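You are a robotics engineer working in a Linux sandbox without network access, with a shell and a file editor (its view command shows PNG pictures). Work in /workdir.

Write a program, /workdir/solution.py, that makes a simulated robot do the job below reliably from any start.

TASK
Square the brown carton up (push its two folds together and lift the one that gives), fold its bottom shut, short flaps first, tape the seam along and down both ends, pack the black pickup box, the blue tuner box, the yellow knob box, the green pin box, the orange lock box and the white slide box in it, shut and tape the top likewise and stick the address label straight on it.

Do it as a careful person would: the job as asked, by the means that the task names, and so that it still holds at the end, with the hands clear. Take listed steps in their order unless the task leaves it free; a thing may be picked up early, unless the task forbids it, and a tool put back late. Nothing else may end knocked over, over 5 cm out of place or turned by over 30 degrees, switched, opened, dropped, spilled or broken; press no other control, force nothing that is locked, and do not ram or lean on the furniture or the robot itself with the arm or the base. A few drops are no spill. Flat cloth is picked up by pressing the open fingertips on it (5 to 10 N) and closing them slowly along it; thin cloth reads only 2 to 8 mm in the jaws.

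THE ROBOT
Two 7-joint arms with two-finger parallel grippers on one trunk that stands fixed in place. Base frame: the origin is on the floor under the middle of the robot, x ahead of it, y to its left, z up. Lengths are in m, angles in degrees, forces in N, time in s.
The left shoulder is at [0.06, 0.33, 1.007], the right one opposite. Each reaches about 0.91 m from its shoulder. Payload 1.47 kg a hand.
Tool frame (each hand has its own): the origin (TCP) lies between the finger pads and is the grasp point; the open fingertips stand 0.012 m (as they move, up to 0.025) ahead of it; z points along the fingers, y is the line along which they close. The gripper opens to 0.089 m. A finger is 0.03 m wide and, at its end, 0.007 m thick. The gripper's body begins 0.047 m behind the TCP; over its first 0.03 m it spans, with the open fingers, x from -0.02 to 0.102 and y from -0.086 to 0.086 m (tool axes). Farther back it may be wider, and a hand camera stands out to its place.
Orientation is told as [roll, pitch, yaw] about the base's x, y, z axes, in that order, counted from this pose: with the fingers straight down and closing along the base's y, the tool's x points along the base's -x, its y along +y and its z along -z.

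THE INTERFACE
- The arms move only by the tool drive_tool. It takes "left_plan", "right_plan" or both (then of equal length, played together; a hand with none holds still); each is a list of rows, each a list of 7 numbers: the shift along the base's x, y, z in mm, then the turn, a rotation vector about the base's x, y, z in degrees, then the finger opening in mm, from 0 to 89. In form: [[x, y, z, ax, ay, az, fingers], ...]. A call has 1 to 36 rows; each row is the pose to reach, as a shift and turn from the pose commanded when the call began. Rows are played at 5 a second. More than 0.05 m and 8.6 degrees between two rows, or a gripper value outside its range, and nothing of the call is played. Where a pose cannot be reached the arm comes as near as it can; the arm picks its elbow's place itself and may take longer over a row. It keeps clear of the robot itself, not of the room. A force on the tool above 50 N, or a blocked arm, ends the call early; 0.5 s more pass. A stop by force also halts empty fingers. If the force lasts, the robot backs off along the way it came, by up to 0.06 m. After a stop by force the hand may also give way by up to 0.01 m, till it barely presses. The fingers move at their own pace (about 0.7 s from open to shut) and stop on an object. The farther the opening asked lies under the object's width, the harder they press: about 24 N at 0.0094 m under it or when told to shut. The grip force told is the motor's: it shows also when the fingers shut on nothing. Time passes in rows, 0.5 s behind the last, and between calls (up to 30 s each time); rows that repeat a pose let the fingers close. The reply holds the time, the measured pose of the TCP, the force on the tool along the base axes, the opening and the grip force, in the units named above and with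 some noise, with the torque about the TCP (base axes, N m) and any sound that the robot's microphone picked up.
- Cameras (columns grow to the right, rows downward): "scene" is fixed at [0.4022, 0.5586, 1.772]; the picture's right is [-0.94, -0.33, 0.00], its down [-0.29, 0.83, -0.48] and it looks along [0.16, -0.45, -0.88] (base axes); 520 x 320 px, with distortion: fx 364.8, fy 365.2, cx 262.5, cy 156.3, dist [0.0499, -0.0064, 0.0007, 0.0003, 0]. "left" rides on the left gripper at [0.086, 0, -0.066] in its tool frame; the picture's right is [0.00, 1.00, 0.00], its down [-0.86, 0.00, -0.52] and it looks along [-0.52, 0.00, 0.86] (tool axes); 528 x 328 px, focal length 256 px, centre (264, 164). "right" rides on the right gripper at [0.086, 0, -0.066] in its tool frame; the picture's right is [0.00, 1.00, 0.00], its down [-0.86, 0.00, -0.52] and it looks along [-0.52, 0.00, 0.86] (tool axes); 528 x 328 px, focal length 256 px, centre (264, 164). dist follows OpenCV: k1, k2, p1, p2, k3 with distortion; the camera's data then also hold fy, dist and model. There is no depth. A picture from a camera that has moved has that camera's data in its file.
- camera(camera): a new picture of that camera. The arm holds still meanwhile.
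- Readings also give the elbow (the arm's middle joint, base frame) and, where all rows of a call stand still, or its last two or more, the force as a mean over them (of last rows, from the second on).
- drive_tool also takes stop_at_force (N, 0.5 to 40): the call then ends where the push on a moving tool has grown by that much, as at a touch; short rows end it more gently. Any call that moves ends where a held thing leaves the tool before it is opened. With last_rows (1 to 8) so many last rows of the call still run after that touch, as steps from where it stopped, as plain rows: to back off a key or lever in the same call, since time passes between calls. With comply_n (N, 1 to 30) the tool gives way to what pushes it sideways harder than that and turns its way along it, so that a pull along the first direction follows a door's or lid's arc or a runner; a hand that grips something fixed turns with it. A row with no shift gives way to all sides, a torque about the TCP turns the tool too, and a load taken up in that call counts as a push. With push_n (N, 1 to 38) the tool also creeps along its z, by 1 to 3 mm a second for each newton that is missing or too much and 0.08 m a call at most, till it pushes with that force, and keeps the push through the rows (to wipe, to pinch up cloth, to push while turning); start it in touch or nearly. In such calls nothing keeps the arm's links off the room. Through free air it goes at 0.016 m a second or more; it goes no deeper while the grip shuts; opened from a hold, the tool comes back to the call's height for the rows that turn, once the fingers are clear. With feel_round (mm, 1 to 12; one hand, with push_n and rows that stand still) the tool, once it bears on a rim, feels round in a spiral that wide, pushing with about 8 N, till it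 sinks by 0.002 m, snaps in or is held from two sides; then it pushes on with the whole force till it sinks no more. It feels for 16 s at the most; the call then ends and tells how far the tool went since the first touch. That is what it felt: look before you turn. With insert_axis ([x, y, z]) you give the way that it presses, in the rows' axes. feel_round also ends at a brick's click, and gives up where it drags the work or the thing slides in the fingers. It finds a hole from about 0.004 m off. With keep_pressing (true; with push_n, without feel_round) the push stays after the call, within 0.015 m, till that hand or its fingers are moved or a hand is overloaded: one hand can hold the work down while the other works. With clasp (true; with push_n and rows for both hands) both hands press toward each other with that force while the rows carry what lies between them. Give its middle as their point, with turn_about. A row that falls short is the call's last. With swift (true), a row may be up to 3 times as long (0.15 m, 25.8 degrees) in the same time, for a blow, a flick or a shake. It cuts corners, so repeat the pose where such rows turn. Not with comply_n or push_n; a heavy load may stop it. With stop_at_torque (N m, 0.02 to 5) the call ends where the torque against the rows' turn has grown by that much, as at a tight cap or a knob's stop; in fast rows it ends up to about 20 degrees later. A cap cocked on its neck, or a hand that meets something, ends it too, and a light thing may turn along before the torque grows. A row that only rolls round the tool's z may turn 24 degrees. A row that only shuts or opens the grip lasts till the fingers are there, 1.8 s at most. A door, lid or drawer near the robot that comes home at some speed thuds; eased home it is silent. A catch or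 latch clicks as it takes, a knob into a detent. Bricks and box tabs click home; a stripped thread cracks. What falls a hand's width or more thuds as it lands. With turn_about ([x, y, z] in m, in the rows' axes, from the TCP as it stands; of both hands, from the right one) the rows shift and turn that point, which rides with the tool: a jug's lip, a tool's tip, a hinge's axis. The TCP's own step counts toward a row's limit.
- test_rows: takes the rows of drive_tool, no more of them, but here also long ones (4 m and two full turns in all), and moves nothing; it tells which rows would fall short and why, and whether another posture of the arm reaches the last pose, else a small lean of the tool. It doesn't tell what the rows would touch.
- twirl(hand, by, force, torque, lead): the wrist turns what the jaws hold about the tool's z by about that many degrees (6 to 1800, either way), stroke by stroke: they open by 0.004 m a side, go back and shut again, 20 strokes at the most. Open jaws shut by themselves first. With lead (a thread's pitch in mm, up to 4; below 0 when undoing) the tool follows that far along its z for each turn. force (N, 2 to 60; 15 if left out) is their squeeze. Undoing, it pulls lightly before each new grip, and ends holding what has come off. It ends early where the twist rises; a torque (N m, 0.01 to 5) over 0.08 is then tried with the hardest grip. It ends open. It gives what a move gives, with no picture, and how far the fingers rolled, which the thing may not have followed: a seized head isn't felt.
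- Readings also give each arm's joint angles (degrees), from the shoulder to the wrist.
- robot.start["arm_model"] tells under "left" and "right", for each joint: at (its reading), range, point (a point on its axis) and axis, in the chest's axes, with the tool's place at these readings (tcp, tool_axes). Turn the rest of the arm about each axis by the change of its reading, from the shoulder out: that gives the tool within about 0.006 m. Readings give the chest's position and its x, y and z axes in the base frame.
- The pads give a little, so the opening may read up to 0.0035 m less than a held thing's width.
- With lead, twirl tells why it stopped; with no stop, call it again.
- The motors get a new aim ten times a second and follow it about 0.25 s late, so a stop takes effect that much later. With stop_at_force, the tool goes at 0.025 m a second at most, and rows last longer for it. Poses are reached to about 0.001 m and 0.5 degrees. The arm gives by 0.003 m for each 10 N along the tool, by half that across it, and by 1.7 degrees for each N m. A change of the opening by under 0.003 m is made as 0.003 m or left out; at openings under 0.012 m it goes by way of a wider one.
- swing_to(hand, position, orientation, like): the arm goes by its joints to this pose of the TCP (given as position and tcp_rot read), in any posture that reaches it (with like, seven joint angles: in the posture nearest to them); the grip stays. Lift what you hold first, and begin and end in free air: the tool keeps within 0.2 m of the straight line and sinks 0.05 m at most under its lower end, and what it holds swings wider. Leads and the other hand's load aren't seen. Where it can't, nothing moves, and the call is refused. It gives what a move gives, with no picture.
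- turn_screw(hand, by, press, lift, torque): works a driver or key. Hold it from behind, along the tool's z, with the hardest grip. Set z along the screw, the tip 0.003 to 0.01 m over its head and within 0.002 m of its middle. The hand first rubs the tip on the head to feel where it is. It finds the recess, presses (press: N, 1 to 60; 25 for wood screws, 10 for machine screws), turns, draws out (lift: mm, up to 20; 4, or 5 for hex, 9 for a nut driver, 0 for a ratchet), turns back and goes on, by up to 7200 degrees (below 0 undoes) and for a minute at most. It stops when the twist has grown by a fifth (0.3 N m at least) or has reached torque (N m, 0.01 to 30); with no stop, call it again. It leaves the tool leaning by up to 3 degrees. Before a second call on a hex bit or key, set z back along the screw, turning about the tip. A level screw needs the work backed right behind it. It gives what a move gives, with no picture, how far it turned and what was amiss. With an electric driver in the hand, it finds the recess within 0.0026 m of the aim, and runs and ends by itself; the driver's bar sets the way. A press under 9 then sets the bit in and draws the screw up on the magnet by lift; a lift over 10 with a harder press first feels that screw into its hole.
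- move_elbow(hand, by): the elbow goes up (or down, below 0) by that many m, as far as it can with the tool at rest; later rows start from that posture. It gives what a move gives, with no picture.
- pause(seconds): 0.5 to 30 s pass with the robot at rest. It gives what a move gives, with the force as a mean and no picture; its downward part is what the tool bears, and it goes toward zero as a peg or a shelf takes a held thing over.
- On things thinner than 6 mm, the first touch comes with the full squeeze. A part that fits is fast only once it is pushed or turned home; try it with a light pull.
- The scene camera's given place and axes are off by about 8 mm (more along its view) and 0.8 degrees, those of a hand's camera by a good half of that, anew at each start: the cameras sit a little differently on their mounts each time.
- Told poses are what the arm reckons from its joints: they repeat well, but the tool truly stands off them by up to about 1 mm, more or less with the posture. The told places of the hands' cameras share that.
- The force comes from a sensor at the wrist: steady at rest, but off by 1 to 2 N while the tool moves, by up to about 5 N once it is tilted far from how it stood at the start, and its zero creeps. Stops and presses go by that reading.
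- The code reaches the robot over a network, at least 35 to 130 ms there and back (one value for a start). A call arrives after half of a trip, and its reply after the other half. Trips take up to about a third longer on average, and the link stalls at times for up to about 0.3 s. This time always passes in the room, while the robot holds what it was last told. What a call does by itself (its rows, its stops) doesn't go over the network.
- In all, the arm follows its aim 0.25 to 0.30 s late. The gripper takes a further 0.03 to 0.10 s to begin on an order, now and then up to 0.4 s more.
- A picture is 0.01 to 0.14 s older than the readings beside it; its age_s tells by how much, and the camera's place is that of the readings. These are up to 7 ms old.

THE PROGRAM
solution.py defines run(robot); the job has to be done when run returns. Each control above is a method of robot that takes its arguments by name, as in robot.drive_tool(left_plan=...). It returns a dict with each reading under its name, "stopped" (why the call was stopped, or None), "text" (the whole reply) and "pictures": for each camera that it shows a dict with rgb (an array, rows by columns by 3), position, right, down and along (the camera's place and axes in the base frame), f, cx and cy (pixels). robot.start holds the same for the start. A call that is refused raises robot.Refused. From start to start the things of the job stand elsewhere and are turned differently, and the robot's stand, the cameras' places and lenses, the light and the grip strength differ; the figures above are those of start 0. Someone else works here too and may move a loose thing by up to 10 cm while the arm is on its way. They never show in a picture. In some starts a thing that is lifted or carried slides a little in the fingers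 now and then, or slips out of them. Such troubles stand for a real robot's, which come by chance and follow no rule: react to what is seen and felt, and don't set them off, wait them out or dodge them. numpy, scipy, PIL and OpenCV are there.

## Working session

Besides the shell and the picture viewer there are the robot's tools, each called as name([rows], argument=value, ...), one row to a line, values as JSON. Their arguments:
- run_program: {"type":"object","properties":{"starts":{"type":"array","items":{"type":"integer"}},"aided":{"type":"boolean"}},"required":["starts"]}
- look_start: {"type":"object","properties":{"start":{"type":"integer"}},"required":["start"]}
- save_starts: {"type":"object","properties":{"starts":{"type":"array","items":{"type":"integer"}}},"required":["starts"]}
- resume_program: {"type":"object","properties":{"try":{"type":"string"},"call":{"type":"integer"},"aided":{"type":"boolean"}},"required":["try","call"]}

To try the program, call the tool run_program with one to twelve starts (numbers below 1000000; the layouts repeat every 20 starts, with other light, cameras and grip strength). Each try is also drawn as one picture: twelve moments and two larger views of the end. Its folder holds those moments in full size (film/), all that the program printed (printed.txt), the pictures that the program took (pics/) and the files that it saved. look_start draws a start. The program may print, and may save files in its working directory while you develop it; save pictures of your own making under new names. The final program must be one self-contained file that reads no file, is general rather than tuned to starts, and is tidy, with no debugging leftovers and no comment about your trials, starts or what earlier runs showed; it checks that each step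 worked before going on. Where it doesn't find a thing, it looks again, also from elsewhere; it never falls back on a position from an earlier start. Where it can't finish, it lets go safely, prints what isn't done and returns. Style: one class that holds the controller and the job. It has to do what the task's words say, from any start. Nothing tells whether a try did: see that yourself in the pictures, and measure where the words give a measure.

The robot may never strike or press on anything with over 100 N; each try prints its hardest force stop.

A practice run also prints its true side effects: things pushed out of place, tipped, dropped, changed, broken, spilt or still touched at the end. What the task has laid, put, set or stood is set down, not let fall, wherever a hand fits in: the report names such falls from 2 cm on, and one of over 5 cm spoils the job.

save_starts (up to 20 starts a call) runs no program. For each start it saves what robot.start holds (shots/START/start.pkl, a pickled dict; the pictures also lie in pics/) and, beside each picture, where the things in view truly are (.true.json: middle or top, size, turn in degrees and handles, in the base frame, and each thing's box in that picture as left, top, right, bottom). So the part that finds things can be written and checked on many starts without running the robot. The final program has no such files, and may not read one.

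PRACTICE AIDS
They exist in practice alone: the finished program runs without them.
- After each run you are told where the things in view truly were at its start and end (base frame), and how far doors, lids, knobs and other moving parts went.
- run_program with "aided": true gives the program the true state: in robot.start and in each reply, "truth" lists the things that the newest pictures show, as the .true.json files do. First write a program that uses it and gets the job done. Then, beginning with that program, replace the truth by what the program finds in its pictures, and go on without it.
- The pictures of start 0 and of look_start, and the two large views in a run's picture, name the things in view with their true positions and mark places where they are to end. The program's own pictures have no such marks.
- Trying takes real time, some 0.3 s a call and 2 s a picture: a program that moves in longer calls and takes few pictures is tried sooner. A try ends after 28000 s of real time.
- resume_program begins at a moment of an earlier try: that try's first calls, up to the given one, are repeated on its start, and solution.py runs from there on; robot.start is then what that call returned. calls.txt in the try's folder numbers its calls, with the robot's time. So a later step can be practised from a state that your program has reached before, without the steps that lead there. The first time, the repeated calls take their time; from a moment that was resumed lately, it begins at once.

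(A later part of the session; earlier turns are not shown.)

```bash
cd /workdir && wc -l core.py sight.py eyes.py job.py && cat core.py
```

```text
   529 core.py
   284 sight.py
   263 eyes.py
   979 job.py
  2055 total
import functools
import math
import re

import cv2
import numpy as np
from scipy.spatial.transform import Rotation

X, Y, Z = np.eye(3)
HANDS = ('left', 'right')
SIDE = {'left': -1, 'right': 1}
TABLE = 0.85

# ---------------------------------------------------------------- geometry

def vec(*parts):
    return np.array(parts, float)


def unit(v):
    return v / np.linalg.norm(v, axis=-1, keepdims=True)


def sind(angle):
    return np.sin(np.radians(angle))


def cosd(angle):
    return np.cos(np.radians(angle))


def level(heading):
    """Level unit vectors of those headings."""
    return np.stack([cosd(heading), sind(heading), np.zeros_like(heading)], -1)


def heading_of(v):
    return math.degrees(math.atan2(v[1], v[0]))


def wrap(angle, period=360):
    return (angle + period / 2) % period - period / 2


def at_height(point, z):
    return vec(point[0], point[1], z)


def turn(axis, angle):
    return Rotation.from_rotvec(unit(axis) * math.radians(angle)).as_matrix()


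def turn_between(a, b):
    """Rotation vector, in degrees, that takes the axes a to the axes b."""
    return np.degrees(Rotation.from_matrix(b @ a.T).as_rotvec())


def frame(z, x):
    """Tool axes with the fingers along z and the camera as far toward x as that allows."""
    z = unit(z)
    x = unit(x - (x @ z) * z)
    return np.column_stack([x, np.cross(z, x), z])


DOWN = frame(-Z, -X)

# A pose is (TCP, tool axes, opening in mm).

def shifted(pose, by):
    return pose[0] + by, pose[1], pose[2]


def opened(pose, opening):
    return pose[0], pose[1], opening


def backed(pose, by):
    return shifted(pose, -by * pose[1][:, 2])


def carried(pose, pivot, rotation, to):
    """The pose after what it holds has turned about pivot, and pivot has gone to another place."""
    return to + rotation @ (pose[0] - pivot), rotation @ pose[1], pose[2]


def between(a, b, share):
    rotation = Rotation.from_rotvec(np.radians(turn_between(a[1], b[1])) * share).as_matrix()
    return a[0] + (b[0] - a[0]) * share, rotation @ a[1], a[2] + (b[2] - a[2]) * share


def subdivide(paths, step, angle):
    """Equally long lists of poses, filled in so that no hand goes or turns more than that at once."""
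    rows = {hand: [] for hand in paths}
    for k in range(len(next(iter(paths.values()))) - 1):
        count = max(math.ceil(max(np.linalg.norm(p[k + 1][0] - p[k][0]) / step,
                                  np.linalg.norm(turn_between(p[k][1], p[k + 1][1])) / angle, 1) - 1e-6)
                    for p in paths.values())
        for hand, p in paths.items():
            rows[hand] += [between(p[k], p[k + 1], i / count) for i in range(1, count + 1)]
    return rows


def tip_lead(opening):
    """How far the fingertips stand ahead of the TCP."""
    return math.sqrt(0.055 ** 2 - (opening / 2000 - 0.009) ** 2) - 0.030


def view_pose(target, distance, azimuth, elevation, roll=0):
    """The pose from which a hand's camera looks down on the target, and sees it clear of the shut fingers."""
    along = cosd(elevation) * level(azimuth) - sind(elevation) * Z
    right = turn(along, roll) @ level(azimuth - 90)
    axes = turn(right, -8) @ np.column_stack([right, np.cross(along, right), along]) @ CAMERA_AXES.T
    return target - distance * along - axes @ CAMERA_AT, axes, 0


def touching(axes, point, normal, opening=0):
    """Pose whose fingertips, centred over the point, just touch the plane there."""
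    n = axes.T @ normal
    rim = 0.015 * abs(n[0]) + (0.007 + opening / 2000) * abs(n[1])
    return point + normal * rim - axes[:, 2] * tip_lead(opening), axes, opening


# ---------------------------------------------------------------- the arms

SHOULDER = {'left': vec(0.06, 0.33, 1.007), 'right': vec(0.06, -0.33, 1.007)}
UPPER_ARM, FOREARM, WRIST_TO_TCP = vec(0.0525, 0, 0.293), vec(-0.0775, 0, 0.3425), vec(-0.076, 0, 0.247)
JOINT_LOW, JOINT_HIGH = vec(-175, -116, -175, -3, -175, -95, -175), vec(175, 118, 175, 181, 175, 178, 175)
FLANGE = np.diag([-1.0, -1.0, 1.0])
SPINE = vec(-0.18, 0, 1), None, vec(0.1, 0, 1)
PEDESTALS = np.array([(*(SHOULDER[hand] - Z * down), 0.095) for hand in HANDS for down in (0, 0.1, 0.2)])
CAMERA_AT = vec(0.086, 0, -0.066)
CAMERA_AXES = np.array([[0, 1, 0], [-0.8563, 0, -0.5165], [-0.5165, 0, 0.8563]]).T

# Balls (x, y, z, radius) that fill the links and the gripper, each in its own axes.
LINK_BALLS = {
    2: [(0, 0, 0, .07), (0, 0, .08, .055), (0, 0, .15, .052), (.02, 0, .22, .052)],
    3: [(0, .04, 0, .056), (0, -.04, 0, .056), (-.05, 0, .07, .055), (-.0775, 0, .14, .048),
        (-.0775, 0, .21, .046), (-.0775, 0, .28, .046)],
    5: [(0, .03, 0, .05), (0, -.03, 0, .05), (-.076, 0, 0, .046), (-.076, 0, .05, .045), (-.076, 0, .1, .042)],
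}
BODY_BALLS = [(0, 0, -.115, .04), (0, .026, -.075, .028), (0, -.026, -.075, .028), (-.035, 0, -.1, .023),
              (-.047, 0, -.085, .012),
              (.092, 0, -.083, .024), (.075, 0, -.115, .014), (.055, 0, -.14, .014)]


def spin(axis, angles):
    """Rotation matrices about the base's y (1) or z (2), one for each angle in radians."""
    i, j = ((2, 0), (0, 1))[axis - 1]
    m = np.zeros(np.shape(angles) + (3, 3))
    m[..., axis, axis] = 1
    m[..., i, i] = m[..., j, j] = np.cos(angles)
    m[..., j, i] = np.sin(angles)
    m[..., i, j] = -m[..., j, i]
    return m


def joint_signs(hand):
    return np.array([SIDE[hand], 1] * 3 + [SIDE[hand]])


def chain(hand, q):
    """For postures q (n x 7): each joint's place and the axes of the link after it, the TCP and the tool's axes."""
    angles = np.radians(q * joint_signs(hand))
    axes, links = np.eye(3), []
    for k in range(7):
        axes = axes @ spin(2 - k % 2, angles[:, k])
        links.append(axes)
    shoulder = np.tile(SHOULDER[hand], (len(q), 1))
    elbow = shoulder + links[2] @ UPPER_ARM
    wrist = elbow + links[3] @ FOREARM
    tcp = wrist + links[5] @ WRIST_TO_TCP
    return [shoulder] * 3 + [elbow, wrist, wrist, tcp], links, tcp, links[6] @ FLANGE


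def postures(hand, pose, step=6):
    """All postures that reach the pose, in steps of the last joint."""
    last = np.radians(np.arange(-168, 169, step)).repeat(2)
    branch = np.tile([1, -1], len(last) // 2)
    hand_axes = pose[1] @ FLANGE @ spin(2, -last)
    to_wrist = pose[0] - hand_axes @ WRIST_TO_TCP - SHOULDER[hand]
    upper, fore = np.linalg.norm(UPPER_ARM), np.linalg.norm(FOREARM)
    bend = ((to_wrist ** 2).sum(1) - upper ** 2 - fore ** 2) / (2 * upper * fore)
    elbow = math.atan2(*UPPER_ARM[::2]) - math.atan2(*FOREARM[::2]) + np.arccos(np.clip(bend, -1, 1))
    line, fore_axis = unit(UPPER_ARM + spin(1, elbow) @ FOREARM), spin(1, elbow)[:, :, 2]
    aim, pitch_axis = unit(to_wrist), hand_axes[:, :, 1]
    across = aim - (aim * pitch_axis).sum(1, keepdims=True) * pitch_axis
    share = (line * fore_axis).sum(1) / np.linalg.norm(across, axis=1)
    forearm = (share[:, None] * unit(across)
               + (branch * np.sqrt(np.clip(1 - share ** 2, 0, 1)))[:, None] * np.cross(pitch_axis, unit(across)))

    def triad(a, b):
        c = unit(np.cross(a, b) + 1e-12)
        return np.stack([a, c, np.cross(a, c)], -1)

    arm = triad(aim, forearm) @ triad(line, fore_axis).transpose(0, 2, 1)
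    rest = (arm @ spin(1, elbow)).transpose(0, 2, 1) @ hand_axes
    q = np.degrees(np.stack([np.arctan2(arm[:, 1, 2], arm[:, 0, 2]), np.arccos(np.clip(arm[:, 2, 2], -1, 1)),
                             np.arctan2(arm[:, 2, 1], -arm[:, 2, 0]), elbow, np.arctan2(-rest[:, 0, 1], rest[:, 1, 1]),
                             np.arctan2(-rest[:, 2, 0], rest[:, 2, 2]), last], 1))[(abs(bend) < 1) & (abs(share) < 1)]
    q = np.vstack([q, wrap(q * [1, -1, 1, 1, 1, 1, 1] + [180, 0, 180, 0, 0, 0, 0])]) * joint_signs(hand)
    return q[(joint_room(q) > 5) & (abs(q[:, [0, 2]]).max(1) < 135)]


def joint_room(q):
    return np.minimum(q - JOINT_LOW, JOINT_HIGH - q).min(-1)


def jacobian(hand, places, links, tcp):
    """How the tool shifts and, weighted with a lever of 0.2 m, turns with each joint (n x 7 x 6)."""
    pivots = np.stack([links[k][:, :, 2 - k % 2] for k in range(7)], 1) * joint_signs(hand)[:, None]
    return np.concatenate([np.cross(pivots, tcp[:, None] - np.stack(places, 1)), 0.2 * pivots], 2)


def follow(hand, q, poses):
    """The postures (poses x n x 7) that the robot's least-motion rule runs through, and how far each run falls short."""
    run, short = [q], np.zeros(len(q))
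    for a, b in zip(poses, poses[1:]):
        for target, axes, _ in subdivide({hand: [a, b]}, 0.025, 7)[hand] + [b]:
            places, links, tcp, tool = chain(hand, q)
            rates = jacobian(hand, places, links, tcp)
            error = np.hstack([target - tcp, 0.1 * np.cross(tool, axes, axis=-2).sum(2)])
            change = np.degrees(rates @ np.linalg.solve(rates.transpose(0, 2, 1) @ rates + 2e-5 * np.eye(6), error[:, :, None]))[:, :, 0]
            q = q + np.clip(change, -25, 25)
        short = np.maximum(short, np.linalg.norm(b[0] - chain(hand, q)[2], axis=1))
        run.append(q)
    return np.array(run), short


def balls(hand, q, opening):
    """Balls (n x m x 4) that fill the arm, the gripper and, as the last two, the fingertips."""
    places, links, tcp, tool = chain(hand, q)
    half, tip = opening / 2000, tip_lead(opening)
    fingers = [(0, side * (half + out), tip - back, radius)
               for out, back, radius in ((.025, .06, .022), (.006, .033, .015), (.001, .011, .011)) for side in (1, -1)]
    parts = [(places[k], links[k], LINK_BALLS[k]) for k in LINK_BALLS] + [(tcp, tool, BODY_BALLS + fingers)]
    centres = [origin[:, None] + np.array(part)[:, :3] @ axes.transpose(0, 2, 1) for origin, axes, part in parts]
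    radii = np.array([ball[3] for _, _, part in parts for ball in part])
    return np.concatenate([np.concatenate(centres, 1), np.broadcast_to(radii[:, None], (len(q), len(radii), 1))], 2)


def ball_gap(a, b):
    apart = np.linalg.norm(a[..., :, None, :3] - b[..., None, :, :3], axis=-1)
    return (apart - a[..., :, None, 3] - b[..., None, :, 3]).min((-1, -2))


def block_gap(some_balls, block):
    """Least room between the balls and a block, given as centre, heading (None for an upright drum) and half sizes."""
    centre, heading, half = block
    out = abs((some_balls[..., :3] - centre) @ turn(Z, heading or 0))
    if heading is None:
        out = np.stack([np.hypot(out[..., 0], out[..., 1]) - half[0], out[..., 2] - half[2]], -1)
    else:
        out = out - half
    distance = np.linalg.norm(np.maximum(out, 0), axis=-1) + np.minimum(out.max(-1), 0)
    return (distance - some_balls[..., 3]).min(-1)


def shortfall(room, wanted):
    """Cost that is 0 with the wanted room, 1 with half of it and 4 with none."""
    return 4 * np.clip(1 - room / wanted, 0, None) ** 2


def strain(hand, q):
    """How awkward the postures are: near a joint's end or a singularity, or with the elbow in or down."""
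    places, links, tcp, _ = chain(hand, q)
    freedom = np.linalg.svd(jacobian(hand, places, links, tcp), compute_uv=False)[:, -1]
    aim, elbow = unit(places[4] - places[0]), places[3] - places[0]
    up = unit(Z - aim * aim[:, 2:])
    swivel = np.degrees(np.arctan2((elbow * np.cross(aim, up)).sum(1) * SIDE[hand], (elbow * up).sum(1)))
    return (2 * shortfall(joint_room(q) - 3, 24) + 2 * shortfall(q[:, 3] - 25, 24) + shortfall(165 - q[:, 3], 16)
            + shortfall(freedom, 0.05) + shortfall(elbow[:, 0] + 0.32, 0.18) + ((swivel - 25) / 70) ** 2 + (q[:, 4] / 200) ** 2)


class Core:
    """Motion layer."""

    def __init__(self, robot):
        self.robot = robot
        self.reply = robot.start if 'left_position' in robot.start else robot.pause(seconds=0.5)
        self.aim = {hand: self.measured(hand) for hand in HANDS}
        self.busy = {}
        self.barred = []
        self.random = np.random.default_rng(0)
        self.blocks = {}
        self.rips = 0

    # ------------------------------------------------------------ readings

    def measured(self, hand):
        axes = Rotation.from_euler('xyz', self.reply[hand + '_tcp_rot'], degrees=True).as_matrix() @ DOWN
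        return vec(*self.reply[hand + '_position']), axes, min(89.0, self.width(hand))

    def width(self, hand):
        return 1000 * self.reply[hand + '_grip_width']

    def force(self, hand):
        return vec(*self.reply[hand + '_ft_force'])

    def joints(self, hand):
        return vec(*self.reply[hand + '_joint angles'])

    def resync(self, hand):
        self.aim[hand] = opened(self.measured(hand), self.aim[hand][2])

    # ------------------------------------------------------------ straight moves

    def play(self, paths, step=0.04, angle=8.0, rest=0, loose=False, **options):
        """Drives the hands through their poses together.

        Tells whether it ended early: by a stop that was asked for or, if loose, at the end of an arm's reach."""
        rows = subdivide({hand: [self.aim[hand]] + list(p) for hand, p in paths.items()}, step, angle)
        rows = {hand: r + r[-1:] * rest for hand, r in rows.items()}
        while len(next(iter(rows.values()))):
            self.reply = self.robot.drive_tool(**options, **{
                hand + '_plan': [[*map(float, (p - self.aim[hand][0]) * 1000),
                                  *map(float, turn_between(self.aim[hand][1], axes)), float(opening)]
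                                 for p, axes, opening in r[:36]] for hand, r in rows.items()})
            why, text = self.reply['stopped'], self.reply['text']
            self.rips += str(self.reply.get('heard')).count('rip')
            short = re.search(r'row (\d+): [^)]*short by ([\d.]+) m and ([\d.]+)', text)
            done = int(re.search(r'stopped in row (\d+)', text).group(1)) if why else int(short.group(1)) if short else 36
            for hand, r in rows.items():
                self.aim[hand] = r[:done][-1]
            if why or short:
                for hand in rows:
                    self.resync(hand)
                if why and 'left the tool' in why:
                    print('   stop:', why, self.busy, [self.width(hand) for hand in HANDS])
                    if not self.still_held():
                        raise RuntimeError('a thing slipped out of the fingers')
                    rows = subdivide({hand: [self.aim[hand]] + r[done - 1:] for hand, r in rows.items()}, step, angle)
                    continue
                if (why and 'as much as was asked' in why) or (short and loose):
                    return True
                raise RuntimeError(f'a move ended early ({why or short.group(0)})')
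            rows = {hand: r[36:] for hand, r in rows.items()}
        return False

    def go(self, hand, *poses, **options):
        return self.play({hand: poses}, **options)

    def shift(self, hand, by, **options):
        return self.go(hand, shifted(self.aim[hand], by), **options)

    def grip(self, hand, opening):
        self.aim[hand] = opened(self.aim[hand], opening)
        self.go(hand, self.aim[hand], rest=4)

    def wait(self, seconds):
        self.reply = self.robot.pause(seconds=seconds)

    def hold(self, hand, opening, least, most, what):
        """Closes the fingers on a thing whose width lies between least and most."""
        self.grip(hand, opening)
        if not least < self.width(hand) < most:
            self.grip(hand, min(most + 20, 89))
            raise RuntimeError(f'{what} is not between the fingers {self.width(hand)}')
        self.busy[hand] = (opening + self.width(hand)) / 2, self.width(hand) + 20

    def release(self, opening, *hands):
        for hand in hands:
            self.busy.pop(hand, None)
        self.play({hand: [opened(self.aim[hand], opening)] for hand in hands}, rest=4)

    def still_held(self):
        """Whether all that was held still is. Fingers that have lost their hold are opened."""
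        if self.busy:
            self.wait(1)
        lost = [hand for hand, (least, most) in self.busy.items() if not least < self.width(hand) < most]
        for hand in lost:
            self.resync(hand)
            self.release(min(self.width(hand) + 30, 89), hand)
        return not lost

    # ------------------------------------------------------------ planning

    def body(self, hand, q=None, opening=None):
        q = self.joints(hand)[None] if q is None else q
        return balls(hand, q, self.aim[hand][2] if opening is None else opening)

    def room(self, shapes, touched=()):
        """Room that an arm's balls (poses x ... x 4) have to the trunk and to the things on the table.

        touched tells for some things from which pose on they do not count."""
        room = np.min([ball_gap(shapes[..., 10:, :], PEDESTALS), block_gap(shapes, SPINE),
                       (shapes[..., 8:-2, 2] - shapes[..., 8:-2, 3]).min(-1) - TABLE], 0)
        for name, block in self.blocks.items():
            count = 2 * touched[name] if name in touched else len(room)
            room[:count] = np.minimum(room[:count], block_gap(shapes[:count, ..., 4:, :], block))
        return room

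    def is_barred(self, hand, q):
        """Which of the postures are like one that the robot has just refused."""
        return np.any([0 * q[:, 0]] + [abs(q - barred).max(1) < 15 for which, barred in self.barred if which == hand], 0)

    def rate(self, hand, path, touched):
        """The best few ways in which the arm can play the path, each as cost, first posture and balls on the way."""
        poses = [path[0]] + [between(a, b, share) for a, b in zip(path, path[1:]) for share in (0.5, 1)]
        q = postures(hand, poses[0])
        if not len(q):
            return []
        q = q[np.argsort(strain(hand, q))[:50 if len(path) < 8 else 120:2]]
        run, short = follow(hand, q, poses)
        strides = [3 + np.linalg.norm(b[0] - a[0]) / 0.004 + np.linalg.norm(turn_between(a[1], b[1])) for a, b in zip(poses, poses[1:])]
        haste = (abs(np.diff(run, axis=0)).max(2) / np.reshape(strides, (-1, 1))).max(0, initial=0)
        shapes = np.array([self.body(hand, r, pose[2]) for r, pose in zip(run, poses)])
        cost = (strain(hand, run.reshape(-1, 7)).reshape(run.shape[:2]).max(0) + 2000 * np.clip(short - 0.001, 0, None)
                + 2 * shortfall(self.room(shapes, touched).min(0), 0.012) + 4 * np.clip(haste - 1.2, 0, None)
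                + abs(q - self.joints(hand)).max(1) / 600 + abs(q - self.home(hand))[:, :3].max(1) / 300 + 8 * self.is_barred(hand, q))
        return [(cost[k], q[k], shapes[:, k]) for k in np.argsort(cost)[:6:2]]

    def choose(self, path, options, **touched):
        """Cost, option and first posture for each hand in options, such that path(hand, option) suits the arms best.

        Earlier options are preferred. A hand without options stays where it is or, if it is free, goes home."""
        found = {}
        for hand in HANDS:
            found[hand] = [] if hand in options else [(0, None, None, self.body(hand))]
            if hand not in options and hand not in self.busy:
                found[hand].append((0.1, None, self.home(hand), self.body(hand, self.home(hand)[None])))
            for rank, option in enumerate(options.get(hand, ())):
                found[hand] += [(cost + rank / max(10, len(options[hand])), option, q, shapes)
                                for cost, q, shapes in self.rate(hand, path(hand, option), touched)]
            found[hand] = sorted(found[hand], key=lambda way: way[0])[:14]
        best = 1e6, None, None
        for left in found['left']:
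            for right in found['right']:
                if left[0] + right[0] < best[0]:
                    gap = ball_gap(left[3], right[3]).min()
                    cost = left[0] + right[0] + 2 * shortfall(gap, 0.03) + 0.2 * shortfall(gap, 0.08)
                    if cost < best[0]:
                        ways = {'left': left, 'right': right}
                        best = (cost, {hand: ways[hand][1] for hand in options},
                                {hand: way[2] for hand, way in ways.items() if way[2] is not None})
                        self.note = f'L {left[0]:.1f} R {right[0]:.1f} gap {1000 * gap:.0f}'
        return best

    def enter(self, path, options, **touched):
        """Chooses among the options and brings the hands to the first poses of their paths."""
        self.barred = []
        for _ in range(4):
            cost, chosen, starts = self.choose(path, options, **touched)
            if cost < 40 and self.travel(starts):
                self.play({hand: path(hand, option)[:1] for hand, option in chosen.items()}, rest=3)
                return chosen
        raise RuntimeError('the arms cannot reach the work')

    @staticmethod
    @functools.cache
    def home(hand):
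        pose = vec(0.3, -0.5 * SIDE[hand], 1.2), turn(Z, -160 * SIDE[hand]) @ DOWN, 0
        q = postures(hand, pose)
        return q[strain(hand, q).argmin()]

    def raised(self, hand, q, by):
        """The posture nearest to q with the tool moved up and toward the shoulder."""
        _, _, tcp, tool = chain(hand, q[None])
        shift = by * (Z + 0.4 * unit(at_height(SHOULDER[hand] - tcp[0], 0)))
        return follow(hand, q[None], [(tcp[0], tool[0], 0), (tcp[0] + shift, tool[0], 0)])[0][-1, 0]

    def route(self, hand, a, b, other):
        """The postures of a way from a to b past the other arm's balls, and how much room it lacks."""
        up_a, up_b, home = self.raised(hand, a, 0.12), self.raised(hand, b, 0.12), self.home(hand)
        ways = [[a, b], [a, up_a, b], [a, up_b, b], [a, up_a, up_b, b], [a, up_a, home, up_b, b]]
        vias = (up_a + up_b) / 2 + self.random.normal(0, 25, (150, 7))
        for via in vias[np.argsort(strain(hand, vias) + 2 * chain(hand, vias)[3][:, 2, 2])[:60]]:
            ways.append([a, up_a, via, up_b, b] if len(ways) % 2 else [a, (a + up_a) / 2, via, b])
        best = None
        for stops in ways:
            legs = [np.linspace(p, q, 4 * math.ceil(abs(q - p).max() / 36 + 1e-6) + 1)[1:] for p, q in zip(stops, stops[1:])]
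            way = np.vstack([a] + legs)
            shapes = self.body(hand, way)
            things = self.room(shapes)
            lack = (joint_room(way[1:]).min() < 3) + 0.02 * self.is_barred(hand, way[4::4]).sum()
            from_ends = np.linalg.norm(shapes[:, -1, :3] - shapes[[0, -1], None, -1, :3], axis=-1)
            for room, wanted in ((things, 0.03), (ball_gap(shapes, other), 0.05)):
                needed = np.minimum((room[[0, -1], None] - 0.003 + 0.15 * from_ends).min(0), wanted)
                lack += max(0, (needed - room).max())
            if best is None or lack < best[1] - 0.002:
                best = way[4::4], lack
            if lack < 0.002:
                break
        return best

    def ways_to(self, goals):
        """The arms' ways to the postures, one arm after the other; if need be, one of them first goes home."""
        hands, best = list(goals), None
        moves = [[(hand, goals[hand]) for hand in order] for order in (hands, hands[::-1])[:len(hands)]]
        for steps in moves + [[(hand, self.home(hand))] + order for order in moves for hand in HANDS
                              if hand != order[0][0] and (hand in goals or hand not in self.busy)]:
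            now, ways = {hand: self.joints(hand) for hand in HANDS}, []
            for hand, goal in steps:
                other = HANDS[hand == 'left']
                if abs(goal - now[hand]).max() > 1:
                    ways.append((hand, *self.route(hand, now[hand], goal, self.body(other, now[other][None]))))
                now[hand] = goal
            lack = sum(way[2] for way in ways)
            if best is None or lack < best[0] - 0.002:
                best = lack, ways
            if lack < 0.004:
                break
        if best[0] > 0.004:
            print(f'   travel lacks {1000 * best[0]:.0f} mm')
        return [(hand, q) for hand, way, _ in best[1] for q in way]

    def travel(self, goals):
        """Takes the arms through free air to the postures. Tells whether the robot found a way."""
        for _ in range(3):
            try:
                for hand, q in self.ways_to(goals):
                    self.swing(hand, q)
                return True
            except self.robot.Refused as refusal:
                print('   refused', hand, q.round(), refusal)
                self.barred.append((hand, q))
        return False

    def swing(self, hand, q):
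        _, _, tcp, tool = chain(hand, q[None])
        angles = Rotation.from_matrix(tool[0] @ DOWN).as_euler('xyz', degrees=True)
        self.reply = self.robot.swing_to(hand=hand, position=tcp[0].tolist(), orientation=angles.tolist(), like=q.tolist())
        self.resync(hand)
        if self.reply['stopped']:
            raise RuntimeError(f"a swing ended early ({self.reply['stopped']})")
        if abs(self.joints(hand) - q)[[1, 3, 4, 5, 6]].max() > 8:
            print('   posture asked', q.round(), 'got', self.joints(hand).round())

    def park(self, *hands):
        self.travel({hand: self.home(hand) for hand in hands})
```

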